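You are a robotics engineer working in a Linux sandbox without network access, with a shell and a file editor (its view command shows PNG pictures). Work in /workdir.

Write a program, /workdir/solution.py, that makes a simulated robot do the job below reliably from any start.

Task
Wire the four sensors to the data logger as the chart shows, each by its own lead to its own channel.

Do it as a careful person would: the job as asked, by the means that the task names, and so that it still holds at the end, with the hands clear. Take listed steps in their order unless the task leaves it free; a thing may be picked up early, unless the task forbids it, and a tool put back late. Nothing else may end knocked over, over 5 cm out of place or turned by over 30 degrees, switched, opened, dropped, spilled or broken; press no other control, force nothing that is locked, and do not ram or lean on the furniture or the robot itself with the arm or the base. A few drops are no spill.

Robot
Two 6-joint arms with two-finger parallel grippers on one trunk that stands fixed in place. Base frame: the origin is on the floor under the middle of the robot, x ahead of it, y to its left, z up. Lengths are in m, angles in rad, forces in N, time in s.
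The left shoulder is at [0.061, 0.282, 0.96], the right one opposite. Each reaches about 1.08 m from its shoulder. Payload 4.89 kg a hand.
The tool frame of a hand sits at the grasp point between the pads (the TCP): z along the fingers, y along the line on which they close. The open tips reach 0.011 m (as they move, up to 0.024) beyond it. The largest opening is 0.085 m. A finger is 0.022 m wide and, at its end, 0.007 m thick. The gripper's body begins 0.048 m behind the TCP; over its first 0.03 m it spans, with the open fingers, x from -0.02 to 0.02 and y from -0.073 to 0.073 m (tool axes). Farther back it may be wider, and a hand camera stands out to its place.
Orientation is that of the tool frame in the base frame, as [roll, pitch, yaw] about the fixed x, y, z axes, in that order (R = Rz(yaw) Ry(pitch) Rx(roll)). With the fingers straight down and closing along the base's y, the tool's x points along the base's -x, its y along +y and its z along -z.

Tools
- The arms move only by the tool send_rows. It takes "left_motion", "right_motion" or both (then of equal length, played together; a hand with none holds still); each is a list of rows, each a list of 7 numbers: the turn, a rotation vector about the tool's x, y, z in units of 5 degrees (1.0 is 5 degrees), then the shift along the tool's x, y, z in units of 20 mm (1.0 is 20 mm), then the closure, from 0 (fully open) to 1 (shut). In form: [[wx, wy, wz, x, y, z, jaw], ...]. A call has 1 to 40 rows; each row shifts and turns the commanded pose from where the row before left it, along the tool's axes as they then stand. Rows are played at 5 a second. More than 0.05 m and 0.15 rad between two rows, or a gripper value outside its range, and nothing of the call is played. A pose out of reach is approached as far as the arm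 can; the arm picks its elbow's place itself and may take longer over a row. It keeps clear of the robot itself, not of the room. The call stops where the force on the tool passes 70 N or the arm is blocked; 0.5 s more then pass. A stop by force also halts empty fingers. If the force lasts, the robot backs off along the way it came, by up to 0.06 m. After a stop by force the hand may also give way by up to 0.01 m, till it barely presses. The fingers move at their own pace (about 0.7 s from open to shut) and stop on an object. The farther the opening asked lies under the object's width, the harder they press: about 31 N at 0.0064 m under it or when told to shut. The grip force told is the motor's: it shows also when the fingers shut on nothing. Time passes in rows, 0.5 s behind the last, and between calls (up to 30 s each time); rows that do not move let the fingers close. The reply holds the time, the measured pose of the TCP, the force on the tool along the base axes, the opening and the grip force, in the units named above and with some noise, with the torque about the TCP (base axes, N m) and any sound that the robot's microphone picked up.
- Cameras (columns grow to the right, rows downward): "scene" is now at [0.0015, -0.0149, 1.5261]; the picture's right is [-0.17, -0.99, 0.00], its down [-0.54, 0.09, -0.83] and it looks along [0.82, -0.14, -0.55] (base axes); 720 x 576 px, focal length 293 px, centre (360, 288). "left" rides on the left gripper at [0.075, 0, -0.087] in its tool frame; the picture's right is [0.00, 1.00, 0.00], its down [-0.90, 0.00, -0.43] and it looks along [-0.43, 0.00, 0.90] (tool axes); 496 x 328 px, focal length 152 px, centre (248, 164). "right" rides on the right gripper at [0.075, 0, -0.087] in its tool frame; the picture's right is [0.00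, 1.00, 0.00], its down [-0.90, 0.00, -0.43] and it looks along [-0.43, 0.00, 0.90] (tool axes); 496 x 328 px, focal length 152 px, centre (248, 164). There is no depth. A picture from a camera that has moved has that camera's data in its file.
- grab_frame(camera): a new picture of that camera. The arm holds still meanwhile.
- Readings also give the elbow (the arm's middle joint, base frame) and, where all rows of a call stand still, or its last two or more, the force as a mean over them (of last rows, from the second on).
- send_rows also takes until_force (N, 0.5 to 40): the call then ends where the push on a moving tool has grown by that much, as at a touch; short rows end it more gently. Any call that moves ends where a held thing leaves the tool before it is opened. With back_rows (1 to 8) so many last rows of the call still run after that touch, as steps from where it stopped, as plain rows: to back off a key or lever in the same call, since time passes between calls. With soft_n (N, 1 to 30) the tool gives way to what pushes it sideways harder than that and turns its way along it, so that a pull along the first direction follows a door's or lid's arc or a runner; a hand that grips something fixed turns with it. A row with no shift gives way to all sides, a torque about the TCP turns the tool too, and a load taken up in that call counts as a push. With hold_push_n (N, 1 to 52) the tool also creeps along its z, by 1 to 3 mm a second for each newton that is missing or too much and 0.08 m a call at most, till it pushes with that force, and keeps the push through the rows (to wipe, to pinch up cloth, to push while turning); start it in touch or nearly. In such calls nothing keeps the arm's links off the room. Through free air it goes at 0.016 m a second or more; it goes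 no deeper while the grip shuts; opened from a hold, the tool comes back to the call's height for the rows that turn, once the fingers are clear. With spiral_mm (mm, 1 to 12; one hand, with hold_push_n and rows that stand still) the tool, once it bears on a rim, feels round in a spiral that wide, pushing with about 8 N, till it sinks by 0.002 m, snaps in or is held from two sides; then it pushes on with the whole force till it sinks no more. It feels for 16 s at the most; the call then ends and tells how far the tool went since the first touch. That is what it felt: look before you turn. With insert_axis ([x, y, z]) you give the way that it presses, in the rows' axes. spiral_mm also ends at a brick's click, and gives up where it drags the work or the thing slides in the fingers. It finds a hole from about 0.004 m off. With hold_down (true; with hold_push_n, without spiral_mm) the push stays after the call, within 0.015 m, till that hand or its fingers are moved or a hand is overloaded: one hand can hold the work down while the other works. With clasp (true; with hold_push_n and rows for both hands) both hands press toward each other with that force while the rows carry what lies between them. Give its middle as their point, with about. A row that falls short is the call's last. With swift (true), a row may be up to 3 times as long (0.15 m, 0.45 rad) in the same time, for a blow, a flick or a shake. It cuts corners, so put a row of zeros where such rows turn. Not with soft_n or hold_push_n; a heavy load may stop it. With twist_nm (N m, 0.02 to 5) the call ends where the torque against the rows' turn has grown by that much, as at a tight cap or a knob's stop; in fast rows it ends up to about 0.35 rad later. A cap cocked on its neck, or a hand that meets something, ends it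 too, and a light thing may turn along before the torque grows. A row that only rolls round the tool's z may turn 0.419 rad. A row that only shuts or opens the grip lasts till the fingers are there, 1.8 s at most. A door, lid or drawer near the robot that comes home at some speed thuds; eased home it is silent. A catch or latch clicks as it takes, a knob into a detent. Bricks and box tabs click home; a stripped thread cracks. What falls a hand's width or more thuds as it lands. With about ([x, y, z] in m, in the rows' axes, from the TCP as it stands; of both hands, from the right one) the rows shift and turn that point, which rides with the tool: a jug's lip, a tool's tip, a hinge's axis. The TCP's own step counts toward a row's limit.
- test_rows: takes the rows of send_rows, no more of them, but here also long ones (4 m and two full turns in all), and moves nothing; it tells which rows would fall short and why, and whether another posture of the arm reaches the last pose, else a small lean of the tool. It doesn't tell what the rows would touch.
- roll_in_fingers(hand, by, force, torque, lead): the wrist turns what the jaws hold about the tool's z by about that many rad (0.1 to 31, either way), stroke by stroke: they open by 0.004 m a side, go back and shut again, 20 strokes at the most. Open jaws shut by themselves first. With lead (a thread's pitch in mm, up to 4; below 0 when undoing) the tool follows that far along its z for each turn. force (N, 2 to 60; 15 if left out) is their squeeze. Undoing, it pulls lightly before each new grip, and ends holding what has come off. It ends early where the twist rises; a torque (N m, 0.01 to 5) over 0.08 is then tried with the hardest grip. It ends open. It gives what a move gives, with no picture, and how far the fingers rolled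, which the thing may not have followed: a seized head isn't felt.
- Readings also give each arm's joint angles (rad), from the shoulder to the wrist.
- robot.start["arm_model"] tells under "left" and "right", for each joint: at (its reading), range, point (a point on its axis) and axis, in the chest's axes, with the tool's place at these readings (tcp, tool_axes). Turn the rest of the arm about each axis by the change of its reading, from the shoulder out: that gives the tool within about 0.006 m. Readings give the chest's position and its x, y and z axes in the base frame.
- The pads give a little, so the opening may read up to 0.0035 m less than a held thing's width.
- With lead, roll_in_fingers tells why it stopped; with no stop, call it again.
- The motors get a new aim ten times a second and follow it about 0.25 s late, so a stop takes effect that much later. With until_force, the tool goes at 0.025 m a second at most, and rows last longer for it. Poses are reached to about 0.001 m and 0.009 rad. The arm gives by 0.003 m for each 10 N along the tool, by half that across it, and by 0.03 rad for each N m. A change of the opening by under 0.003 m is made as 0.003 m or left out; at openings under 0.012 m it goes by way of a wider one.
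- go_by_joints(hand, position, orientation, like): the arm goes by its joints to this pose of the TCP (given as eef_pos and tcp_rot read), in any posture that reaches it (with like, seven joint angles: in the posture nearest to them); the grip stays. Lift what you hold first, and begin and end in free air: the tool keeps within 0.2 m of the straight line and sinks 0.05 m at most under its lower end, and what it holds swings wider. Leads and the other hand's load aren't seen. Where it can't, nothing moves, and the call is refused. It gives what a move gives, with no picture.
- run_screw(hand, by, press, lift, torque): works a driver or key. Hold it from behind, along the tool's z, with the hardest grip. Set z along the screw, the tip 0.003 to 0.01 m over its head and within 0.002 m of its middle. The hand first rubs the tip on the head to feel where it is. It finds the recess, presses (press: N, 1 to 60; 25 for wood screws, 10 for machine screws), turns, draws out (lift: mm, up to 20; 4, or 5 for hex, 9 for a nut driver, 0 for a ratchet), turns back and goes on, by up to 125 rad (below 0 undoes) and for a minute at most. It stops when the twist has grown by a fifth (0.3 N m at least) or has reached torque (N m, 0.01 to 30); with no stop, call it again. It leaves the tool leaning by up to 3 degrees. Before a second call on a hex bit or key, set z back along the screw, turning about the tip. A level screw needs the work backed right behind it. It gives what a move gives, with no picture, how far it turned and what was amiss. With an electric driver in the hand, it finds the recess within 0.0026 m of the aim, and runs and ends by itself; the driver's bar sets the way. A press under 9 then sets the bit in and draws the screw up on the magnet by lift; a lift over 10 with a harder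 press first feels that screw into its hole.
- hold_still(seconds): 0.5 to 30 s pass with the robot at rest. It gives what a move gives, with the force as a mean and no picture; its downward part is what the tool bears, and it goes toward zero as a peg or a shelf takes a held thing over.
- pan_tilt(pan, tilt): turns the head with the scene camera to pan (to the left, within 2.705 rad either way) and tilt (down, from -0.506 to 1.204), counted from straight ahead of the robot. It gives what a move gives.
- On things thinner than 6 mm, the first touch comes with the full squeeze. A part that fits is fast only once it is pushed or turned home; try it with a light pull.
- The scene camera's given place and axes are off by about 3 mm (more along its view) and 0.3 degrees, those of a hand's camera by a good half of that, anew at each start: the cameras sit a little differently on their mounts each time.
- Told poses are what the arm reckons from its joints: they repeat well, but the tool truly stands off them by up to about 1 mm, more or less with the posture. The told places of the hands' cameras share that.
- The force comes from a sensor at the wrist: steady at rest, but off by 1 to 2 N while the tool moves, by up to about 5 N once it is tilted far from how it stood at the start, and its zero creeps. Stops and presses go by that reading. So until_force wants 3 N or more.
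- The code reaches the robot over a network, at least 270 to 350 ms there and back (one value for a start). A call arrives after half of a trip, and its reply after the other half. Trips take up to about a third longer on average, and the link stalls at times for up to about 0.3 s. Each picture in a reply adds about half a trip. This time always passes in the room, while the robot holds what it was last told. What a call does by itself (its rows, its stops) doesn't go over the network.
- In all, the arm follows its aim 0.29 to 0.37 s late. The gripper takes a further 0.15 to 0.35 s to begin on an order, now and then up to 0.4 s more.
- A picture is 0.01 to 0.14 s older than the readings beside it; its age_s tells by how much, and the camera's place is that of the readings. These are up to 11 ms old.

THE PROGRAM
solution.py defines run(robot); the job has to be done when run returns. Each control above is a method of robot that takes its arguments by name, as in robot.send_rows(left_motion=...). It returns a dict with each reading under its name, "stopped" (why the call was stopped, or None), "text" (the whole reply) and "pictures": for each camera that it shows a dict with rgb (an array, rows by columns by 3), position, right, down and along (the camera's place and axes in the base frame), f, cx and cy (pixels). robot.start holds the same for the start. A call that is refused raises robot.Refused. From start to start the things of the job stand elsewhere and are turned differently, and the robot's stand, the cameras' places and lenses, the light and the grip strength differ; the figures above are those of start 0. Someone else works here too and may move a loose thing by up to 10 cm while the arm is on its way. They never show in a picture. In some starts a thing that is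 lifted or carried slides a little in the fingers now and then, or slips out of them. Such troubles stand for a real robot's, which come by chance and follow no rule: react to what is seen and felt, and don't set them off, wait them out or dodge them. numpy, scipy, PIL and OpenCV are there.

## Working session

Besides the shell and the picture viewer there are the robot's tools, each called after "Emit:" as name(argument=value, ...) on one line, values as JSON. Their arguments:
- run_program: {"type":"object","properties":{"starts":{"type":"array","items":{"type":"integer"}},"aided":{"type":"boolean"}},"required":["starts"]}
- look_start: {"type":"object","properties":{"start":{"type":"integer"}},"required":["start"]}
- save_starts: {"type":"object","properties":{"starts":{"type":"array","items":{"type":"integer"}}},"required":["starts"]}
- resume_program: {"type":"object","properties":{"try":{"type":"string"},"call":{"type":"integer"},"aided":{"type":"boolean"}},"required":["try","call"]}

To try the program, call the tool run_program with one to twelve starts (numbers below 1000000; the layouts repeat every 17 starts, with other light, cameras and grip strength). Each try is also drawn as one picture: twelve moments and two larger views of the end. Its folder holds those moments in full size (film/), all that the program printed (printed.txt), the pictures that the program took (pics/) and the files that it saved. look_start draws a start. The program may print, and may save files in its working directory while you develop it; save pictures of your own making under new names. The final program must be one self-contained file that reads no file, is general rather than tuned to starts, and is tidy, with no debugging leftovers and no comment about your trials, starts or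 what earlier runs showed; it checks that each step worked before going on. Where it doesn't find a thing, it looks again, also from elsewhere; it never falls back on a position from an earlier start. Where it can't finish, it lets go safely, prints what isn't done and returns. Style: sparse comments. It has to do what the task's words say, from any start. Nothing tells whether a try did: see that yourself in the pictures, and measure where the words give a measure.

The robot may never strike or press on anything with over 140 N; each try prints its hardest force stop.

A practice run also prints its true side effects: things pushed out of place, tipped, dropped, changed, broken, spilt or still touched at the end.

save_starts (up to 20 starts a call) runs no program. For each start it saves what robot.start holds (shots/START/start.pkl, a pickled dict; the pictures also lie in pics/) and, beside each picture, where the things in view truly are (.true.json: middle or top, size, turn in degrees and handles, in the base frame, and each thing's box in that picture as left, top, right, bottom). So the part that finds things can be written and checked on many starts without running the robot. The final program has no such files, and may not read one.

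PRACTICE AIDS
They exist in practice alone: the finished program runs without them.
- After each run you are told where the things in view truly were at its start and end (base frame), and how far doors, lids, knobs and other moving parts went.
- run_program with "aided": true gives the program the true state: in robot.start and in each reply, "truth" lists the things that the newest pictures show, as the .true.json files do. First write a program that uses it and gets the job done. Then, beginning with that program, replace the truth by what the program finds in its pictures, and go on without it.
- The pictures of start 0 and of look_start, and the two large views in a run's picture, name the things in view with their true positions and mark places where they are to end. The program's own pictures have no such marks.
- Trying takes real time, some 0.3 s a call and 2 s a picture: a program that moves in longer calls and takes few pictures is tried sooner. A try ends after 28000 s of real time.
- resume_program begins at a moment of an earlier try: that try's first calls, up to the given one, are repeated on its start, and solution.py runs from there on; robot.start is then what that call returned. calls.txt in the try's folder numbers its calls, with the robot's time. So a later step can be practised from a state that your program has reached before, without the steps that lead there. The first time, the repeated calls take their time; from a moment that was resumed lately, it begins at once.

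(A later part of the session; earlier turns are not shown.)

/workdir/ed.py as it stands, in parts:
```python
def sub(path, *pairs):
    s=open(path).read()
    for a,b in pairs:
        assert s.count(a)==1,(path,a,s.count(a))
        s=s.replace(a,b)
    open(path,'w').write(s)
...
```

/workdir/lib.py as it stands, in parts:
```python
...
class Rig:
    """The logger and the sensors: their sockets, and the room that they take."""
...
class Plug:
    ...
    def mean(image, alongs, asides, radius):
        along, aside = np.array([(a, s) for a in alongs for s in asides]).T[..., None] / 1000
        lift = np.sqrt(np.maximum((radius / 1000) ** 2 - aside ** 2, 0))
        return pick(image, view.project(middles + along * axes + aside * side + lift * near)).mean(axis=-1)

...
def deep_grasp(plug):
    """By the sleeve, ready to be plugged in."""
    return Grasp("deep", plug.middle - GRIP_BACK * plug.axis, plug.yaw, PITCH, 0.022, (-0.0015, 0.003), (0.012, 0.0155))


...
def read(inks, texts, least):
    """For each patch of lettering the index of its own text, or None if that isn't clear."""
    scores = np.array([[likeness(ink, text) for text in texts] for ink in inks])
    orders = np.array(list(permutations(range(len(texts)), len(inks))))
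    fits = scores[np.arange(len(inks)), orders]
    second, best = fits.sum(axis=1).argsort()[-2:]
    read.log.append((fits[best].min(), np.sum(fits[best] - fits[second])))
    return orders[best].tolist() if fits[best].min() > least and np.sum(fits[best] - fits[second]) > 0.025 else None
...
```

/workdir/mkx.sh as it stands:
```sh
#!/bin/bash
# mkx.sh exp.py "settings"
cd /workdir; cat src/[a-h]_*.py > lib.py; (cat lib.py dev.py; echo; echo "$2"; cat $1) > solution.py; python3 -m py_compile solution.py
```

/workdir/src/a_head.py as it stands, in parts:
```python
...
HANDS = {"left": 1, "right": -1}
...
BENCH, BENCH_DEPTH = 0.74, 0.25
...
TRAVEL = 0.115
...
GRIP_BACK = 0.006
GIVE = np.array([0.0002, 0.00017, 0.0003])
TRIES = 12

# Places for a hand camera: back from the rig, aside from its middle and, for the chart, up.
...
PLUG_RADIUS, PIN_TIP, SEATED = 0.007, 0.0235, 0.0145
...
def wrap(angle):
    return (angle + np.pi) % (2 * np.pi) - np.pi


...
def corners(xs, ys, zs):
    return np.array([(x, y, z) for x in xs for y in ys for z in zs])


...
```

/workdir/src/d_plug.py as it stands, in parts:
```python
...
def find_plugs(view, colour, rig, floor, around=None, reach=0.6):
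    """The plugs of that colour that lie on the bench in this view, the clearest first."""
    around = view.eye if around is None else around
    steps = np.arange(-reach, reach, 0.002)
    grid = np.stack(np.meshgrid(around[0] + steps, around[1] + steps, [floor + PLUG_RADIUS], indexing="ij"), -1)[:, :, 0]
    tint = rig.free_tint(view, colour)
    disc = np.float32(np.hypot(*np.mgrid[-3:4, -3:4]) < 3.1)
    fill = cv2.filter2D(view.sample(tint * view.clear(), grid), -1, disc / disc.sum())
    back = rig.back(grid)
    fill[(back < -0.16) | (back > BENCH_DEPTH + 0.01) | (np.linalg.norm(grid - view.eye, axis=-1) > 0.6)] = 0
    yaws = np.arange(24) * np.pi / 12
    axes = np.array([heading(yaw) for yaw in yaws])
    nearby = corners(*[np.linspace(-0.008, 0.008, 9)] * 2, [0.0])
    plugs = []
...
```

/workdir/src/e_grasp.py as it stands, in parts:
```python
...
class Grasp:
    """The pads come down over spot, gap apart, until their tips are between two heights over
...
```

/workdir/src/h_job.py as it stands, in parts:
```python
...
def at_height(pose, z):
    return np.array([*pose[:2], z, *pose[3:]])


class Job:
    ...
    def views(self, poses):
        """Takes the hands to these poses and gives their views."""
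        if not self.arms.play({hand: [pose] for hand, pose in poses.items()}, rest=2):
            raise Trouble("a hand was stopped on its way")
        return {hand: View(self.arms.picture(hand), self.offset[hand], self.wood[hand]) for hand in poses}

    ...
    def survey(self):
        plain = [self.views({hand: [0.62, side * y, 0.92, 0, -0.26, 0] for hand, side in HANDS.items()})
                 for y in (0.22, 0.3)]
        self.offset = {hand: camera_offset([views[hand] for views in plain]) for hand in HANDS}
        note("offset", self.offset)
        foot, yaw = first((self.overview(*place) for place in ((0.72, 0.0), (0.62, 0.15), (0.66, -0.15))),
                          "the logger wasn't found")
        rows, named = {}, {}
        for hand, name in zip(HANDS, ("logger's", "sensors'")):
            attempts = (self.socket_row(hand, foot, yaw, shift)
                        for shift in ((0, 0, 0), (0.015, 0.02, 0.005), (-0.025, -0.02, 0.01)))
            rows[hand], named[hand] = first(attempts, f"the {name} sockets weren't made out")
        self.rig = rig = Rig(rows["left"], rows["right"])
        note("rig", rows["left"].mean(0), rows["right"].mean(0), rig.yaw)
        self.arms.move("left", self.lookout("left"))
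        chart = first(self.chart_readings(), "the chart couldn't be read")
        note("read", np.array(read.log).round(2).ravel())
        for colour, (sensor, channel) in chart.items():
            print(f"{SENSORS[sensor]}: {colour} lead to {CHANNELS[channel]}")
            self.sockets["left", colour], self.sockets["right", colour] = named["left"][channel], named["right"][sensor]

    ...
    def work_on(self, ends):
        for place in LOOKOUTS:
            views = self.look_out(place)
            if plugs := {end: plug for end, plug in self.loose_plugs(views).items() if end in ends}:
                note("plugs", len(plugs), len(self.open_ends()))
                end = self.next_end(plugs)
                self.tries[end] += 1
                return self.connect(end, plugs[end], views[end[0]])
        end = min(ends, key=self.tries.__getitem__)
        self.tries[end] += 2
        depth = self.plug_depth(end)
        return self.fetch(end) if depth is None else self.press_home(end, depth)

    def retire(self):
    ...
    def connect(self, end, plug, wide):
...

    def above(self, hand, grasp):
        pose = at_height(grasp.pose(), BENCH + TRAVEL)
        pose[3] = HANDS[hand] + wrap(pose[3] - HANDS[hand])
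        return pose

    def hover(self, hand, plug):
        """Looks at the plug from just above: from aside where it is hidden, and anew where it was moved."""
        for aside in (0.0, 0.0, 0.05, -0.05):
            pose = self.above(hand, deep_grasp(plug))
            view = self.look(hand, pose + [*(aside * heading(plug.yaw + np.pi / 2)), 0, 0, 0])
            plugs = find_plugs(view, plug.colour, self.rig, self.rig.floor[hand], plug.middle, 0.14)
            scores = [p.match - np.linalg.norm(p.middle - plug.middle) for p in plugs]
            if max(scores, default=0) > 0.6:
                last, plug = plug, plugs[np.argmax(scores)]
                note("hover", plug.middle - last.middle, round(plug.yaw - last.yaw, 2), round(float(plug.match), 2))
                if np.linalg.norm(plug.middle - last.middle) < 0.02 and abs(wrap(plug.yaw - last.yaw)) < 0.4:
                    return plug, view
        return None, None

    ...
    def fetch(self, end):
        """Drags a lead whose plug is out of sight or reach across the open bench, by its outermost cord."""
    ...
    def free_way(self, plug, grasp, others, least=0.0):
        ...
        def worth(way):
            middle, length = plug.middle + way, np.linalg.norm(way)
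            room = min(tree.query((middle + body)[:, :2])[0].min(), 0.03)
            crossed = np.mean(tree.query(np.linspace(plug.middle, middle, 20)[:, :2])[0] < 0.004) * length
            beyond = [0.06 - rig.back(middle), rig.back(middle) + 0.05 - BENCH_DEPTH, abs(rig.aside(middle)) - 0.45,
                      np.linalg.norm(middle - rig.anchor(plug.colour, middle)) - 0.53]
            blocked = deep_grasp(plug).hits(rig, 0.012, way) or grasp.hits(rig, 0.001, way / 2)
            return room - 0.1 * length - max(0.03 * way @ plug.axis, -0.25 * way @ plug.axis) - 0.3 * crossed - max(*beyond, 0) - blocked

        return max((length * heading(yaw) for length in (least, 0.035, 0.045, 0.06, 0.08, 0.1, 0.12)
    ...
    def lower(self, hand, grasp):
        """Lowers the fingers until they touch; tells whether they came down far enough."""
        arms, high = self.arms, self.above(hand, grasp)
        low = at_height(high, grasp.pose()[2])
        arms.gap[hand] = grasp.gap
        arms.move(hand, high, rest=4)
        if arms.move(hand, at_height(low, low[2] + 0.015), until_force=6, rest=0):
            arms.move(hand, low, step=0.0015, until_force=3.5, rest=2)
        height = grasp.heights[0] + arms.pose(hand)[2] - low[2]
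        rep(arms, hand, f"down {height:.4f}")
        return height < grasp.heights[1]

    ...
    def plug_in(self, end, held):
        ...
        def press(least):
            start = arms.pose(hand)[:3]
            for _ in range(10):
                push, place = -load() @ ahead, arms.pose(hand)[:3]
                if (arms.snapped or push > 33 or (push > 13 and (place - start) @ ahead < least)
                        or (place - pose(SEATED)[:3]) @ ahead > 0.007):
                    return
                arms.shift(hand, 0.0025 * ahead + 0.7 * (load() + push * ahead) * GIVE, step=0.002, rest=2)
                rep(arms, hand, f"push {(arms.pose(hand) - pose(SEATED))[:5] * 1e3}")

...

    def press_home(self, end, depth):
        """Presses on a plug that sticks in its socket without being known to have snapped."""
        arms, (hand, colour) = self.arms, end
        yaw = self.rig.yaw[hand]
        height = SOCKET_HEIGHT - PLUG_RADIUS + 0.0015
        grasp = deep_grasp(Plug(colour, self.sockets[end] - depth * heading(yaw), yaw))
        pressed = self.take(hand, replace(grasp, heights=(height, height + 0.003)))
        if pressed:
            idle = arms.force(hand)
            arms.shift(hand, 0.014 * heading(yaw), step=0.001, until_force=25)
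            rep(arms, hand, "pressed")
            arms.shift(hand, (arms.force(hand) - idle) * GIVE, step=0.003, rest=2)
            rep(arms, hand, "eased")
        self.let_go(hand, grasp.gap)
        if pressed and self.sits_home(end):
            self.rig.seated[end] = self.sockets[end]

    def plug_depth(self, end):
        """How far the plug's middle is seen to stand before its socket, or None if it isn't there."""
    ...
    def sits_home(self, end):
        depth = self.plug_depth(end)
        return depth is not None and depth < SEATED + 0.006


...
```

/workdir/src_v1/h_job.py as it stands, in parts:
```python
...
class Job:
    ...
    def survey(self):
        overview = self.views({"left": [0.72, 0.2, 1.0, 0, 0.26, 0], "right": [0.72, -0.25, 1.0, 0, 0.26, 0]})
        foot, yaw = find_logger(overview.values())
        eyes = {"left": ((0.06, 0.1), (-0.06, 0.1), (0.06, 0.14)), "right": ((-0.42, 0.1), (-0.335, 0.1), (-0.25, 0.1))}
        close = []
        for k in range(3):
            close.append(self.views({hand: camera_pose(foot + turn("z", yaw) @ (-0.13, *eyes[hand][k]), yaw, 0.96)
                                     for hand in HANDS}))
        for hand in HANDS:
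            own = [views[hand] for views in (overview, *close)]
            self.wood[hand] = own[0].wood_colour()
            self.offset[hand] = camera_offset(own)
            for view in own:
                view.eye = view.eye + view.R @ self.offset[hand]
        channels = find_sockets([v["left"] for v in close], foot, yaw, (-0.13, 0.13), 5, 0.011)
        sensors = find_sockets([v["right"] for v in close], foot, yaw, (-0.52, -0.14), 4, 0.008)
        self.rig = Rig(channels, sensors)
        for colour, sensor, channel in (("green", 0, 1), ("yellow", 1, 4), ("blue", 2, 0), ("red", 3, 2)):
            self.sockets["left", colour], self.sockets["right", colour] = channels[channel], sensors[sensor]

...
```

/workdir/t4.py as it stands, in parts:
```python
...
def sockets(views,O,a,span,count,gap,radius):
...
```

```bash
cd /workdir; cat src/e_grasp.py src/f_arms.py src/g_chart.py; cat dev.py exp4.py prep2.py ed.py s.sh
```

```text
# ---------------------------------------------------------------- grasps

def tip_reach(gap):
    """How far the finger tips reach beyond the TCP."""
    return np.sqrt(0.05715 ** 2 - (gap / 2 - 0.0055) ** 2) - 0.0334


def hull(gap):
    """Points on the outside of the gripper, in the tool frame."""
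    heights = np.arange(0, 0.11, 0.005)
    levels = (0, 0.008, 0.035, 0.045, 0.09, 0.1)
    across = np.interp(heights, levels, [*(gap / 2 + np.array([0.007, 0.013, 0.015, 0.031])), 0.066, 0.066])
    deep = np.interp(heights, levels, (0.011, 0.011, 0.012, 0.02, 0.02, 0.038))
    points = [corners(np.linspace(-x, x, 5), np.linspace(-y, y, 13), [tip_reach(gap) - h])
              for h, x, y in zip(heights, deep, across)]
    return np.vstack([*points, EYE + corners(*[(-0.007, 0.007)] * 3)])


@dataclass
class Grasp:
    """The pads come down over spot, gap apart, until their tips are between two heights over
    the bench. Then they shut to squeeze, and should stop between two widths."""
    kind: str
    spot: np.ndarray
    yaw: float
    pitch: float
    gap: float
    heights: tuple
    widths: tuple = ()
    squeeze: float = 0.0

    def pose(self):
        z = BENCH + self.heights[0] + tip_reach(self.gap) * np.cos(self.pitch) + PAD / 2 * np.sin(self.pitch)
        x, y, _ = self.spot - heading(self.yaw) * (z - self.spot[2]) * np.tan(self.pitch)
        return np.array([x, y, z, self.yaw, self.pitch, 0.0])

    def hits(self, rig, margin=0.003, way=0.0):
        pose = self.pose()
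        return rig.hits(pose[:3] + way + 0.002 * UP + hull(self.gap) @ tool(*pose[3:]).T, margin)

    def crowding(self, points):
        """How many of the points are in the way of the fingers, or under a plug that is to lie flat."""
        x, y, z = ((points - self.spot) @ turn("z", self.yaw)).T
        near = (abs(x) < PAD / 2 + 0.003) & (abs(y) < self.gap / 2 + np.interp(z, (0, 0.01), (0.008, 0.014)))
        if self.kind == "deep":
            near |= (x > 0) & (x < 0.02) & (abs(y) < 0.01)
        return np.count_nonzero(near & (points[:, 2] > BENCH + min(self.heights[1] - 0.001, 0.009)))


def deep_grasp(plug):
    """By the sleeve, ready to be plugged in."""
    return Grasp("deep", plug.middle - GRIP_BACK * plug.axis, plug.yaw, PITCH, 0.022, (-0.0015, 0.003), (0.012, 0.0155))


def shallow_grasps(plug):
    """By the sleeve or the nut, with the tips above the cords that lie beside it."""
    return [Grasp("shallow", plug.middle + along * plug.axis, plug.yaw, 0.0, 0.022, (0.0053, 0.0095), (0.011, 0.016), 0.01)
            for along in (-GRIP_BACK, 0.0, 0.006, 0.013)]


def cord_spots(cord):
    """Places where the cord lies on the bench, each with the way that it runs there."""
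    cord = cord[cord[:, 2] < BENCH + 0.004]
    spots = []
    for point in cord:
        near = cord[np.linalg.norm(cord - point, axis=1) < 0.012]
        if len(near) < 12 or any(np.linalg.norm(point - spot) < 0.008 for spot, _ in spots):
            continue
        spot = near.mean(axis=0)
        _, spread, (way, *_) = np.linalg.svd(near - spot, full_matrices=False)
        if spread[0] > 2 * spread[1]:
            spots.append((spot, way))
    return spots


def drag_grasp(spot, rig):
    """Under the shut tips, with the gripper's narrow side to the rig."""
    return Grasp("drag", spot, rig.yaw["left"], 0.0, 0.0, (0.0025, 0.012))


def cord_grasps(plug, cord, rig):
    """Pinches and drags along the plug's cord."""
    spots = cord_spots(cord[np.linalg.norm(cord - plug.middle, axis=1) > 0.03])
    grasps = []
    for spot, way in spots or [(plug.middle - 0.04 * plug.axis, plug.axis)]:
        x, y, _ = way * np.sign(way @ (plug.middle - spot))
        grasps.append(Grasp("pinch", spot, np.arctan2(y, x), 0.0, 0.014, (-0.0015, 0.003), (0.0015, 0.007)))
        grasps += [drag_grasp(spot + ahead * rig.ahead, rig) for ahead in (0.003, -0.005)]
    return grasps


def lead_points(near, wide, rig, around, reach):
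    """Per colour, the points on and over the bench that both views show in that colour, as far as they can."""
    steps = np.arange(-reach, reach, 0.002)
    heights = BENCH + np.array([0.003, 0.008, 0.014, 0.021, 0.029, 0.038, 0.048])
    grid = np.stack(np.meshgrid(around[0] + steps, around[1] + steps, heights), axis=-1).reshape(len(steps), -1, 3)

    def from_afar(tint):
        return wide.sample(cv2.dilate(tint, np.ones((3, 3), np.uint8)), grid) > 0.15

    in_near, in_wide = (view.sample(view.clear(), grid) > 0 for view in (near, wide))
    hidden = ~in_wide | (grid[..., 2] == heights[0]) & from_afar(wide.tints["any"])
    points = {}
    for colour in HUES:
        close, far = near.sample(rig.free_tint(near, colour), grid) > 0.4, from_afar(rig.free_tint(wide, colour))
        points[colour] = grid[np.where(in_near, close & (far | hidden), in_wide & far)]
    return points


# ---------------------------------------------------------------- arms

class Arms:
    """Both hands. A pose is the TCP's x, y, z, then the tool's yaw, pitch and roll."""

    def __init__(self, robot):
        self.robot, self.reply = robot, robot.start
        self.gap = dict.fromkeys(HANDS, STROKE)
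        self.yaw = dict.fromkeys(HANDS, 0.0)
        self.snapped = False

    def pose(self, hand):
        R = Rotation.from_euler("xyz", self.reply[f"{hand}_tcp_rot"]).as_matrix()
        yaw, roll, pitch = Rotation.from_matrix(R @ tool()).as_euler("ZXY")
        self.yaw[hand] += wrap(yaw - self.yaw[hand])
        return np.array([*self.reply[f"{hand}_eef_pos"], self.yaw[hand], -pitch, roll])

    def force(self, hand):
        return np.array(self.reply[f"{hand}_wrist_force"])

    def opening(self, hand):
        return self.reply[f"{hand}_opening"]

    def rows(self, hand, poses, step):
        rows, last = [], self.pose(hand)
        for pose in poses:
            change = np.subtract(pose, last)
            count = int(max(np.linalg.norm(change[:3]) / step, np.abs(change[3:]).sum() / (4 * step))) + 1
            for _ in range(count):
                R, last = tool(*last[3:]), last + change / count
                spin = Rotation.from_matrix(R.T @ tool(*last[3:])).as_rotvec(degrees=True)
                rows.append([*spin / 5, *R.T @ change[:3] / count / 0.02])
        return rows

    def play(self, paths, step=0.03, rest=1, **options):
        """Takes each hand through its poses; tells whether nothing stopped them."""
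        rows = {hand: self.rows(hand, poses, step) for hand, poses in paths.items()}
        count = max(map(len, rows.values())) + rest
        for first in range(0, count, 40):
            motions = {f"{hand}_motion": [[*map(float, row), float(1 - self.gap[hand] / STROKE)]
                                          for row in (own + [[0] * 6] * count)[first:min(first + 40, count)]]
                       for hand, own in rows.items()}
            self.reply = self.robot.send_rows(**motions, **options)
            self.snapped |= "snap" in self.reply["text"]
            for hand in paths:
                self.pose(hand)
            if self.reply["stopped"]:
                return False
        return True

    def move(self, hand, *poses, **options):
        return self.play({hand: poses}, **options)

    def shift(self, hand, by, **options):
        return self.move(hand, self.pose(hand) + [*by, 0, 0, 0], **options)

    def grip(self, hand, gap):
        self.gap[hand] = gap
        self.move(hand, rest=5)

    def picture(self, hand):
        return self.robot.grab_frame(camera=hand)["pictures"][hand]


# ---------------------------------------------------------------- lettering and chart

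def wall(middle, R, half_width, half_height):
    """A grid of 40 rows on a face that is seen along the first axis of R."""
    y, z = np.meshgrid(np.arange(half_width, -half_width, -half_height / 20), np.linspace(half_height, -half_height, 40))
    return middle + np.stack([0 * y, y, z], axis=-1) @ R.T


def likeness(ink, text):
    """The best correlation of a patch of lettering with that text, at any likely size."""
    page = Image.new("L", (600, 160))
    ImageDraw.Draw(page).text((300, 80), text, 255, ImageFont.load_default(48), "mm", align="center", stroke_width=1)
    left, top, right, bottom = page.getbbox()
    word = np.float32(page.crop((left - 10, top - 4, right + 10, bottom + 4)))
    ink = cv2.GaussianBlur(ink, (0, 0), 0.7)
    best = -1.0
    for width in ink.shape[1] * np.geomspace(0.62, 1, 17):
        for stretch in (0.9, 1.0, 1.1, 1.2):
            size = int(width), min(int(stretch * width * word.shape[0] / word.shape[1]), ink.shape[0])
            model = cv2.GaussianBlur(cv2.resize(word, size, interpolation=cv2.INTER_AREA), (0, 0), 1.1)
            best = max(best, cv2.matchTemplate(ink, model, cv2.TM_CCOEFF_NORMED).max())
    return best


def read(inks, texts, least):
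    """For each patch of lettering the index of its own text, or None if that isn't clear."""
    scores = np.array([[likeness(ink, text) for text in texts] for ink in inks])
    orders = np.array(list(permutations(range(len(texts)), len(inks))))
    fits = scores[np.arange(len(inks)), orders]
    second, best = fits.sum(axis=1).argsort()[-2:]
    read.log.append((fits[best].min(), np.sum(fits[best] - fits[second])))
    return orders[best].tolist() if fits[best].min() > least and np.sum(fits[best] - fits[second]) > 0.025 else None
read.log = []


def read_labels(views, sockets, yaw, hand):
    """The sockets by the index of the name on their label, or None."""
    if hand == "left":
        texts, sign, up, size = CHANNELS, 1, 0.021, (0.021, 0.009)
    else:
        texts, sign, up, size = [name.replace(" ", "\n") for name in SENSORS], -1, -0.028, (0.04, 0.018)
    inks = []
    for socket in sockets:
        view = min(views, key=lambda v: np.linalg.norm(v.eye - socket))
        inks.append(view.sample(sign * view.rgb @ LUMA, wall(socket + up * UP, turn("z", yaw), *size)))
    names = read(inks, texts, 0.55)
    return names and dict(zip(names, sockets))


def chart_patches(view):
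    """Per lead colour, the mask of the patch of that colour on white paper; or None."""
    paper = view.tints["metal"] * ramp(view.rgb @ LUMA / (view.wood @ LUMA), 0.4, 0.6)
    holes = np.uint8(paper < 0.3)

    def on_paper(shape):
        rim = cv2.dilate(shape, np.ones((7, 7), np.uint8)) > cv2.dilate(shape, np.ones((3, 3), np.uint8))
        return paper[rim].mean() > 0.7

    contours, _ = cv2.findContours(holes, cv2.RETR_LIST, cv2.CHAIN_APPROX_SIMPLE)
    shapes = [cv2.fillConvexPoly(0 * holes, cv2.convexHull(c), 1) for c in contours if 80 < cv2.contourArea(c) < 5000]
    patches = {colour: [shape for shape in shapes if view.tints[colour][shape > 0].mean() > 0.15 and on_paper(shape)]
               for colour in HUES}
    return {colour: max(found, key=np.sum) for colour, found in patches.items()} if all(patches.values()) else None


def chart_rows(view):
    """Per lead colour, the middle of its patch on the chart, and the chart's axes; or None."""
    patches = chart_patches(view)
    if patches is None:
        return None
    rays = {colour: view.ray(np.argwhere(shape).mean(axis=0)[::-1]) for colour, shape in patches.items()}
    order = sorted(rays, key=lambda colour: -rays[colour][2])
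    sight = np.mean(list(rays.values()), axis=0)

    def layout(p):
        R = turn("z", 5 * p[3]) @ turn("y", 5 * p[4])
        return {colour: p[:3] + (1.5 - k) * 0.045 * R[:, 2] for k, colour in enumerate(order)}, R

    def overlap(p):
        rows, R = layout(p)
        shapes = {c: view.outline(middle + corners([0], (-0.045, 0.045), (-0.014, 0.014)) @ R.T)
                  for c, middle in rows.items()}
        return 25 * sum(np.sum(shapes[c] & patches[c]) / np.sum(shapes[c] | patches[c]) for c in order)

    p = np.array([*(view.eye + sight * 0.13 / np.linalg.norm(rays[order[0]] - rays[order[-1]])), 0.0, 0.1])
    for _ in range(3):
        p, percent = climb(overlap, p, 0.02)
    chart_rows.log = p, percent
    return layout(p) if percent > 75 else None


def read_chart(view):
    """Per lead colour, the indices of its sensor's name and its channel's name; or None."""
    found = chart_rows(view)
    if found is None:
        return None
    rows, R = found
    columns = []
    for texts, aside, half, least in ((SENSORS, 0.135, 0.085, 0.55), (CHANNELS, -0.088, 0.042, 0.6)):
        cells = [wall(row + aside * R[:, 1], R, half, 0.02) for row in rows.values()]
        if min(view.sample(view.clear(), cell).mean() for cell in cells) < 0.9:
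            return None
        columns.append(read([view.sample(-view.rgb @ LUMA, cell) for cell in cells], texts, least))
    return dict(zip(rows, zip(*columns))) if all(columns) else None




# ---- development hooks
import sys as _sys, pickle as _pickle, builtins as _b
np.set_printoptions(suppress=True, linewidth=250, precision=4)
_LOG=[]; _OUT=open('log.txt','w'); _N=[0]
def note(*a): print(f'[{_N[0]}]',*a,file=_OUT,flush=True)
def rep(a, h, tag=''):
    import re; tag=re.sub(r'(-?\d+\.\d)\d* *(?=[-\d\] ])',r'\1 ',tag) if '[' in tag else tag
    r=a.reply
    extra=[l[:70] for l in r['text'].split('\n') if not l.startswith(('time','left_','right_','chest','head','left j','right j'))]
    note(f"  {tag} t={r['time']} p={a.pose(h)[:3]} F={r[h+'_wrist_force']} w={r[h+'_opening']} g={r[h+'_finger_force']}",*extra)
def _things(x):
    t=x.get('truth',[])
    return t['things'] if isinstance(t,dict) else t
def truth(a,h,colour,held):
    r=a.reply; a.picture(h); a.reply=r
    ts=[t for t in _LOG[-1]['truth'] if t['name']==colour+' plug']
    p=a.pose(h); at=p[:3]+tool(*p[3:])@held
    if ts:
        t=min(ts,key=lambda t:np.linalg.norm(np.array(t['centre'])-at))
        note('   truth - held', ((np.array(t['centre'])-at)*1e3).round(1), t.get('tilt'), t.get('yaw'))
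class _Proxy:
    def __init__(s,r): s.r=r; s.start=r.start; s.Refused=r.Refused
    def __getattr__(s,name):
        def call(**k):
            x=getattr(s.r,name)(**k); _N[0]+=1
            if name=='grab_frame':
                f=_sys._getframe(1); tags=[]; job=None
                while f: 
                    tags.append(f.f_code.co_name)
                    if isinstance(f.f_locals.get('self'),Job):
                        job=f.f_locals['self']; s.job=job
                        if 'end' in f.f_locals and 'end' not in s.__dict__: s.end=f.f_locals['end']
                    f=f.f_back
                _LOG.append(dict(n=_N[0],hand=k['camera'],tags=tags[:7],truth=_things(x),end=s.__dict__.pop('end',None),seated=set(job.rig.seated) if job and job.rig else None,pic={a:b for a,b in x['pictures'][k['camera']].items() if a!='rgb'}))
            else:
                odd=[l for l in x['text'].split('\n') if l.startswith('heard') and 'snap' not in l or 'reach' in l or (l.startswith('stopped') and 'as was asked' not in l and 'it sank' not in l)]
                if odd: note('  !!',*odd)
            return x
        return call
_run=run
def run(robot):
    p=_Proxy(robot)
    try: _run(p)
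    finally:
        j=p.__dict__.get('job')
        if j and j.rig: _pickle.dump(dict(log=_LOG,offset=j.offset,wood=j.wood,rows=j.rig.sockets,sockets=j.sockets),open('log.pkl','wb'))

import pickle as _p
def _exp(robot):
    D=_p.load(open(f'/workdir/runs/{RUN}/log.pkl','rb'))
    job=Job(robot); job.offset,job.wood,job.sockets=D['offset'],D['wood'],D['sockets']; job.rig=rig=Rig(D['rows']['left'],D['rows']['right'])
    rig.seated={e:job.sockets[e] for e in [x for x in D['log'] if x['n']<=CALL+1][-1]['seated']}
    PREP(job)
    job.wire()
    job.views({h:job.lookout(h) for h in HANDS}); print('seated',len(rig.seated))
_run=_exp
RUN='018_start21'; CALL=201
def PREP(j):
    # leave the last plug half in, and forget a seated one
    (end,plug),=j.loose_plugs(j.look_out()).items(); hand=end[0]; a=j.arms
    plug,_=j.hover(hand,plug); g=deep_grasp(plug); assert j.take(hand,g)
    t=a.pose(hand); held=tool(*t[3:]).T@(plug.middle-t[:3])*[1,0,1]; yaw=j.rig.yaw[hand]
    pose=lambda b:np.array([*(j.sockets[end]-b*heading(yaw)-tool(yaw,PITCH)@held),yaw,PITCH,0])
    j.carry(hand,pose(0.05),TRAVEL); a.move(hand,pose(0.049),pose(PIN_TIP+0.004),until_force=4,rest=2)
    a.move(hand,pose(PIN_TIP+0.003),pose(SEATED-0.003),step=0.0015,until_force=3.5,rest=2); rep(a,hand,'touch')
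    a.shift(hand,0.0015*heading(yaw),rest=2); rep(a,hand,'half')
    j.let_go(hand,g.gap)
    del j.rig.seated['left','green']
def sub(path, *pairs):
    s=open(path).read()
    for a,b in pairs:
        assert s.count(a)==1,(path,a,s.count(a))
        s=s.replace(a,b)
    open(path,'w').write(s)
def cut(path,a,b,new=''):
    s=open(path).read(); i=s.index(a); j=s.index(b,i) if b else len(s)
    open(path,'w').write(s[:i]+new+s[j:])
#!/bin/bash
python3 st.py "$@" | sed -E 's/ d[0-9.-]+ w1[34]\.[0-9] OK/ OK/g; s/hand out of reach, approached as far as the a? ?/OOR/g; s/ w1[34]\.[0-9]//g; s/!stopped in row [0-9]+ \((left|right) hand\): the held thing left ?/!LEFT/g'
```

```bash
cd /workdir; python3 - <<'E'
from ed import *
sub('src/h_job.py',
("""                self.tries[end] += 1
                return self.connect(end, plugs[end], views[end[0]])
        end = min(ends, key=self.tries.__getitem__)
        self.tries[end] += 2
        depth = self.plug_depth(end)
        return self.fetch(end) if depth is None else self.press_home(end, depth)
""","""                # A plug that sticks in its socket looks like one that lies behind the socket's face.
                may_stick = self.tries[end] and (self.sockets[end] - plugs[end].middle) @ self.rig.ahead < 0.015
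                self.tries[end] += 1
                if not (may_stick and self.press_home(end)):
                    self.connect(end, plugs[end], views[end[0]])
                return
        end = min(ends, key=self.tries.__getitem__)
        self.tries[end] += 2
        if not self.press_home(end):
            self.fetch(end)
"""),
('''    def press_home(self, end, depth):
        """Presses on a plug that sticks in its socket without being known to have snapped."""
        arms, (hand, colour) = self.arms, end
        yaw = self.rig.yaw[hand]
''','''    def press_home(self, end):
        """Presses on a plug that sticks in its socket; tells whether there was one."""
        arms, (hand, colour) = self.arms, end
        yaw, depth = self.rig.yaw[hand], self.plug_depth(end)
        if depth is None:
            return False
'''),
("""        if pressed and self.sits_home(end):
            self.rig.seated[end] = self.sockets[end]
""","""        if pressed and self.sits_home(end):
            self.rig.seated[end] = self.sockets[end]
        return pressed
"""))
s=open('prep2.py').read()
if 'j.tries' not in s:
    open('prep2.py','a').write("    j.tries[end]=1; j.tries['left','green']=1\n")
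E
./mkx.sh exp4.py "$(cat prep2.py)"; tail -5 prep2.py
```

```text
    a.move(hand,pose(PIN_TIP+0.003),pose(SEATED-0.003),step=0.0015,until_force=3.5,rest=2); rep(a,hand,'touch')
    a.shift(hand,0.0015*heading(yaw),rest=2); rep(a,hand,'half')
    j.let_go(hand,g.gap)
    del j.rig.seated['left','green']
    j.tries[end]=1; j.tries['left','green']=1
```

Emit:
resume_program(try="018_start21", call=201)

```text
start 21: the program ran to its end; ended at 621 s after 65 calls; force stops 0; side effects: none; picture: runs/024_start21/film.png
truly, at the start (base frame, m): green lead middle [0.743, 0.039, 0.743]; green plug middle [0.761, 0.356, 0.747], turned -2.0 degrees; green plug middle [0.644, -0.248, 0.747], turned 156.0 degrees; yellow lead middle [0.702, -0.056, 0.744]; yellow plug middle [0.697, 0.264, 0.747], turned -171.0 degrees; yellow plug middle [0.715, -0.375, 0.747], turned -2.0 degrees; blue lead middle [0.803, 0.075, 0.743]; blue plug middle [0.828, 0.395, 0.747], turned -4.0 degrees; blue plug middle [0.778, -0.245, 0.747], turned 172.0 degrees; red lead middle [0.637, 0.007, 0.743]; red plug middle [0.651, 0.327, 0.747], turned 0.0 degrees; red plug middle [0.627, -0.314, 0.747], turned -176.0 degrees
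truly, at the end (base frame, m): green lead middle [0.684, 0.085, 0.758]; green plug middle [0.836, 0.194, 0.788], turned -29.0 degrees; green plug middle [0.836, -0.055, 0.788], turned -90.0 degrees; yellow lead middle [0.68, -0.049, 0.761]; yellow plug middle [0.835, 0.077, 0.787], turned 99.0 degrees; yellow plug middle [0.834, -0.138, 0.788], turned 88.0 degrees; blue lead middle [0.72, 0.013, 0.758]; blue plug middle [0.836, 0.233, 0.788], turned -56.0 degrees; blue plug middle [0.835, -0.219, 0.788], turned -89.0 degrees; red lead middle [0.716, -0.071, 0.765]; red plug middle [0.835, 0.154, 0.788], turned 31.0 degrees; red plug middle [0.836, -0.301, 0.788], turned -92.0 degrees
seated 8
```

```bash
cd /workdir; cut -c1-200 runs/024_start21/log.txt
```

```text
[5] hover [ 0.0006 -0.0001  0.    ] -0.0 0.96
[8]   down 0.0005 t=504.4 p=[ 0.6149 -0.329   0.7658] F=[-0.6, 0.5, 1.1] w=0.0222 g=0.0 stopped in row 11 (right hand): the force on the tool changed by as mu
[10]   grip t=508.1 p=[ 0.6152 -0.3288  0.7667] F=[-0.3, 0.2, 0.3] w=0.014 g=37.3
[13]   touch t=526.9 p=[ 0.8194 -0.3012  0.8075] F=[1.7, 0.7, -1.1] w=0.014 g=36.9 stopped in row 8 (right hand): the force on the tool changed by as muc
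[14]   half t=528.5 p=[ 0.8194 -0.3012  0.8075] F=[-0.9, 0.6, -0.2] w=0.014 g=36.9
[19] plugs 2 2
[21] depth ('left', 'green') 14.5 0.92
[24]   down 0.0427 t=548.6 p=[0.826  0.1946 0.808 ] F=[0.2, -1.4, -0.2] w=0.0218 g=0.1
[25]   grip t=551.2 p=[0.8259 0.194  0.8082] F=[-0.9, -3.5, -0.8] w=0.014 g=37.0
[26]   pressed t=554.4 p=[0.8266 0.1934 0.8085] F=[-3.4, -3.1, 2.4] w=0.014 g=36.6 stopped in row 12 (left hand): the force on the tool changed by as muc
[27]   eased t=556.2 p=[0.8263 0.1934 0.8082] F=[-1.4, -3.9, -0.5] w=0.014 g=37.1
[31] depth ('left', 'green') 14.5 0.95
[34] plugs 1 1
[36] depth ('right', 'red') 19.5 1.0
[39]   down 0.0425 t=578.8 p=[ 0.8202 -0.3012  0.8078] F=[-0.8, 0.2, -0.1] w=0.0215 g=0.0
[40]   grip t=581.2 p=[ 0.8202 -0.3012  0.8079] F=[-0.9, 0.3, 0.0] w=0.014 g=36.8
[41]   pressed t=585.0 p=[ 0.8262 -0.3011  0.8085] F=[-2.9, 0.5, 2.6] w=0.014 g=36.9 heard: snap stopped in row 15 (right hand): the force on the tool changed by as mu
[42]   eased t=586.6 p=[ 0.8262 -0.3011  0.8086] F=[-0.9, 0.6, 0.2] w=0.014 g=36.5
[46] depth ('right', 'red') 14.5 1.0
[48] depth ('left', 'green') 13.0 0.91
[50] depth ('right', 'green') 13.5 1.0
[52] depth ('left', 'yellow') 15.5 0.94
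[54] depth ('right', 'yellow') 14.5 1.0
[56] depth ('left', 'blue') 14.0 0.84
[58] depth ('right', 'blue') 14.5 1.0
[60] depth ('left', 'red') 15.5 0.84
[62] depth ('right', 'red') 14.0 1.0
```

```bash
cd /workdir; grep -h "depth (" runs/*/log.txt | awk '{print $(NF-1)}' | sort -n | uniq -c; grep -h "depth (" runs/*/log.txt | awk '{print $NF}' | sort -n | uniq -c | head -12; python3 - <<'E'
import glob,re,numpy as np
mx=[]
for f in sorted(glob.glob('runs/*/log.txt')):
    cur=0
    for l in open(f):
        if ' touch' in l: cur=0
        m=re.search(r'F=\[([-\d.]+),',l)
        if (' push' in l or 'spiral' in l) and m:
            cur=max(cur,-float(m.group(1)))
            if 'snap' in l: mx.append(cur)
print(len(mx),np.percentile(mx,[0,10,50,90,99,100]))
E
```

```text
      3 11.5
     15 12.0
     30 12.5
     40 13.0
     86 13.5
    149 14.0
    116 14.5
     89 15.0
     71 15.5
     31 16.0
     10 16.5
      1 17.0
      1 19.5
      1 0.79
      1 0.81
      2 0.82
      1 0.83
      7 0.84
      8 0.85
      5 0.86
      4 0.87
     10 0.88
     13 0.89
     12 0.9
     13 0.91
360 [ 0.     9.99  16.    20.61  27.056 36.1  ]
```

```bash
cd /workdir; python3 - <<'E'
from ed import *
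sub('src/h_job.py',
("step=0.001, until_force=25)","step=0.001, until_force=PUSH)"),
("or push > 33 or","or push > PUSH or"),
("depth < SEATED + 0.006","depth < SEATED + 0.004"),
("""                last, plug = plug, plugs[np.argmax(scores)]
""","""                last, plug = plug, plugs[np.argmax(scores)]
"""),
("""            return room - 0.1 * length - max(0.03 * way @ plug.axis, -0.25 * way @ plug.axis) - 0.3 * crossed - max(*beyond, 0) - blocked
""","""            lengthwise = max(0.03 * way @ plug.axis, -0.25 * way @ plug.axis)
            return room - 0.1 * length - lengthwise - 0.3 * crossed - max(*beyond, 0) - blocked
"""))
sub('src/a_head.py',("TRIES = 12\n","PUSH = 33\nTRIES = 12\n"))
E
cat > mkfinal.sh <<'E'
#!/bin/bash
cd /workdir
cat src/[a-h]_*.py | grep -vE '^\s*(note|rep|truth)\(|read\.log|chart_rows\.log' | python3 -c "
import sys,re
s=sys.stdin.read()
s=re.sub(r'\n{4,}','\n\n\n',s).rstrip()+'\n'
open('solution.py','w').write(s)"
python3 -m py_compile solution.py && cp solution.py final.py
E
chmod +x mkfinal.sh; ./mkfinal.sh; wc solution.py; awk 'length>120{print FILENAME": "FNR": "length}' solution.py; python3 -m pyflakes solution.py 2>&1 | head; grep -n "note\|rep(\|truth\|\.log\b" solution.py
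```

```text
 1115  6314 51794 solution.py
solution.py: 404: 121
solution.py: 487: 123
solution.py: 608: 121
python3.13: No module named pyflakes
152:        log = np.log(cv2.GaussianBlur(self.rgb, (0, 0), 0.9) / self.wood + 0.05)
933:            return (1.5 * tight + np.log(1 + grasp.crowding(others) / 4) + far + 0.3 * (grasp.kind == "drag")
```

```bash
cd /workdir; python3 - <<'E'
from ed import *
sub('src/d_plug.py',
("""    grid = np.stack(np.meshgrid(around[0] + steps, around[1] + steps, [floor + PLUG_RADIUS], indexing="ij"), -1)[:, :, 0]
""","""    grid = corners(around[0] + steps, around[1] + steps, [floor + PLUG_RADIUS]).reshape(len(steps), -1, 3)
"""))
sub('src/a_head.py',
("""    return np.array([(x, y, z) for x in xs for y in ys for z in zs])
""","""    return np.stack(np.meshgrid(xs, ys, zs, indexing="ij"), axis=-1).reshape(-1, 3).astype(float)
"""))
sub('src/e_grasp.py',
("""    return [Grasp("shallow", plug.middle + along * plug.axis, plug.yaw, 0.0, 0.022, (0.0053, 0.0095), (0.011, 0.016), 0.01)
            for along in (-GRIP_BACK, 0.0, 0.006, 0.013)]
""","""    spots = [plug.middle + along * plug.axis for along in (-GRIP_BACK, 0.0, 0.006, 0.013)]
    return [Grasp("shallow", spot, plug.yaw, 0.0, 0.022, (0.0053, 0.0095), (0.011, 0.016), 0.01) for spot in spots]
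"""))
sub('src/g_chart.py',
("""    y, z = np.meshgrid(np.arange(half_width, -half_width, -half_height / 20), np.linspace(half_height, -half_height, 40))
""","""    across = np.arange(half_width, -half_width, -half_height / 20)
    y, z = np.meshgrid(across, np.linspace(half_height, -half_height, 40))
"""))
E
./mkfinal.sh; awk 'length>120{print FILENAME": "FNR": "length}' solution.py
cat > lint.py <<'E'
import ast,sys,collections,builtins
src=open('solution.py').read(); t=ast.parse(src)
loads=collections.Counter(n.id for n in ast.walk(t) if isinstance(n,ast.Name) and isinstance(n.ctx,ast.Load))
attrs=collections.Counter(n.attr for n in ast.walk(t) if isinstance(n,ast.Attribute) and isinstance(n.ctx,ast.Load))
stores=set(n.id for n in ast.walk(t) if isinstance(n,ast.Name) and isinstance(n.ctx,ast.Store))
defs=set()
for n in ast.walk(t):
    if isinstance(n,(ast.Import,ast.ImportFrom)):
        for a in n.names:
            defs.add(a.asname or a.name)
            if not loads[a.asname or a.name]: print('unused import',a.name)
    if isinstance(n,(ast.FunctionDef,ast.ClassDef)):
        defs.add(n.name)
        if not loads[n.name] and not attrs[n.name] and not n.name.startswith('__'): print('unused def',n.name)
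    if isinstance(n,ast.arg): defs.add(n.arg)
    if isinstance(n,ast.ExceptHandler) and n.name: defs.add(n.name)
    if isinstance(n,ast.Attribute) and isinstance(n.ctx,ast.Store) and not attrs[n.attr]: print('unused attr',n.attr)
    if isinstance(n,ast.FunctionDef):
        l=set(m.id for m in ast.walk(n) if isinstance(m,ast.Name) and isinstance(m.ctx,ast.Load))
        for m in ast.walk(n):
            if isinstance(m,ast.Name) and isinstance(m.ctx,ast.Store) and m.id not in l and m.id!='_': print('unused local',n.name,m.id)
        for a in n.args.args:
            if a.arg not in l: print('unused arg',n.name,a.arg)
for s in stores:
    if not loads[s] and not attrs[s] and s!='_': print('never read',s)
for l in loads:
    if l not in stores and l not in defs and not hasattr(builtins,l): print('undefined',l)
E
python3 lint.py; sed -n 690,760p solution.py
```

```text
unused def run
unused local survey rig
unused arg above self
    return layout(p) if percent > 75 else None


def read_chart(view):
    """Per lead colour, the indices of its sensor's name and its channel's name; or None."""
    found = chart_rows(view)
    if found is None:
        return None
    rows, R = found
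    columns = []
    for texts, aside, half, least in ((SENSORS, 0.135, 0.085, 0.55), (CHANNELS, -0.088, 0.042, 0.6)):
        cells = [wall(row + aside * R[:, 1], R, half, 0.02) for row in rows.values()]
        if min(view.sample(view.clear(), cell).mean() for cell in cells) < 0.9:
            return None
        columns.append(read([view.sample(-view.rgb @ LUMA, cell) for cell in cells], texts, least))
    return dict(zip(rows, zip(*columns))) if all(columns) else None


# ---------------------------------------------------------------- the job

class Trouble(Exception):
    pass


def first(attempts, failure):
    """The result of the first attempt that has one."""
    for result in attempts:
        if result is not None:
            return result
    raise Trouble(failure)


def camera_pose(eye, yaw, pitch):
    return np.array([*(eye - tool(yaw, pitch) @ EYE), yaw, pitch, 0.0])


def at_height(pose, z):
    return np.array([*pose[:2], z, *pose[3:]])


class Job:
    """The left hand serves the logger and the right hand the sensors; an end is (hand, colour)."""

    def __init__(self, robot):
        self.arms = Arms(robot)
        self.offset = {hand: np.zeros(3) for hand in HANDS}
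        self.wood = dict.fromkeys(HANDS)
        self.rig = None
        self.sockets = {}
        self.tries = Counter()
        self.shifts = Counter()
        self.awkward = set()
        self.shifted = None

    def views(self, poses):
        """Takes the hands to these poses and gives their views."""
        if not self.arms.play({hand: [pose] for hand, pose in poses.items()}, rest=2):
            raise Trouble("a hand was stopped on its way")
        return {hand: View(self.arms.picture(hand), self.offset[hand], self.wood[hand]) for hand in poses}

    def look(self, hand, pose):
        return self.views({hand: pose})[hand]

    # Finding the sockets and reading the chart.

    def survey(self):
        plain = [self.views({hand: [0.62, side * y, 0.92, 0, -0.26, 0] for hand, side in HANDS.items()})
                 for y in (0.22, 0.3)]
        self.offset = {hand: camera_offset([views[hand] for views in plain]) for hand in HANDS}
        foot, yaw = first((self.overview(*place) for place in ((0.72, 0.0), (0.62, 0.15), (0.66, -0.15))),
                          "the logger wasn't found")
```

```bash
cd /workdir; python3 - <<'E'
from ed import *
sub('src/h_job.py',
("""        self.rig = rig = Rig(""","""        self.rig = Rig("""),
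("""rows["right"].mean(0), rig.yaw)""","""rows["right"].mean(0), self.rig.yaw)"""),
("""    def above(self, hand, grasp):
        pose = at_height(grasp.pose(), BENCH + TRAVEL)
        pose[3] = HANDS[hand] + wrap(pose[3] - HANDS[hand])
        return pose

""",""),
("""    return np.array([*pose[:2], z, *pose[3:]])

""",'''    return np.array([*pose[:2], z, *pose[3:]])


def above(hand, grasp):
    """The grasp's pose at travel height, with a yaw that suits that wrist."""
    pose = at_height(grasp.pose(), BENCH + TRAVEL)
    pose[3] = HANDS[hand] + wrap(pose[3] - HANDS[hand])
    return pose

'''),
("pose = self.above(hand, deep_grasp(plug))","pose = above(hand, deep_grasp(plug))"),
("self.arms, self.above(hand, grasp)","self.arms, above(hand, grasp)"))
E
./mkfinal.sh; python3 lint.py; rm -rf src_v3; cp -r src src_v3
```

```text
unused def run
```

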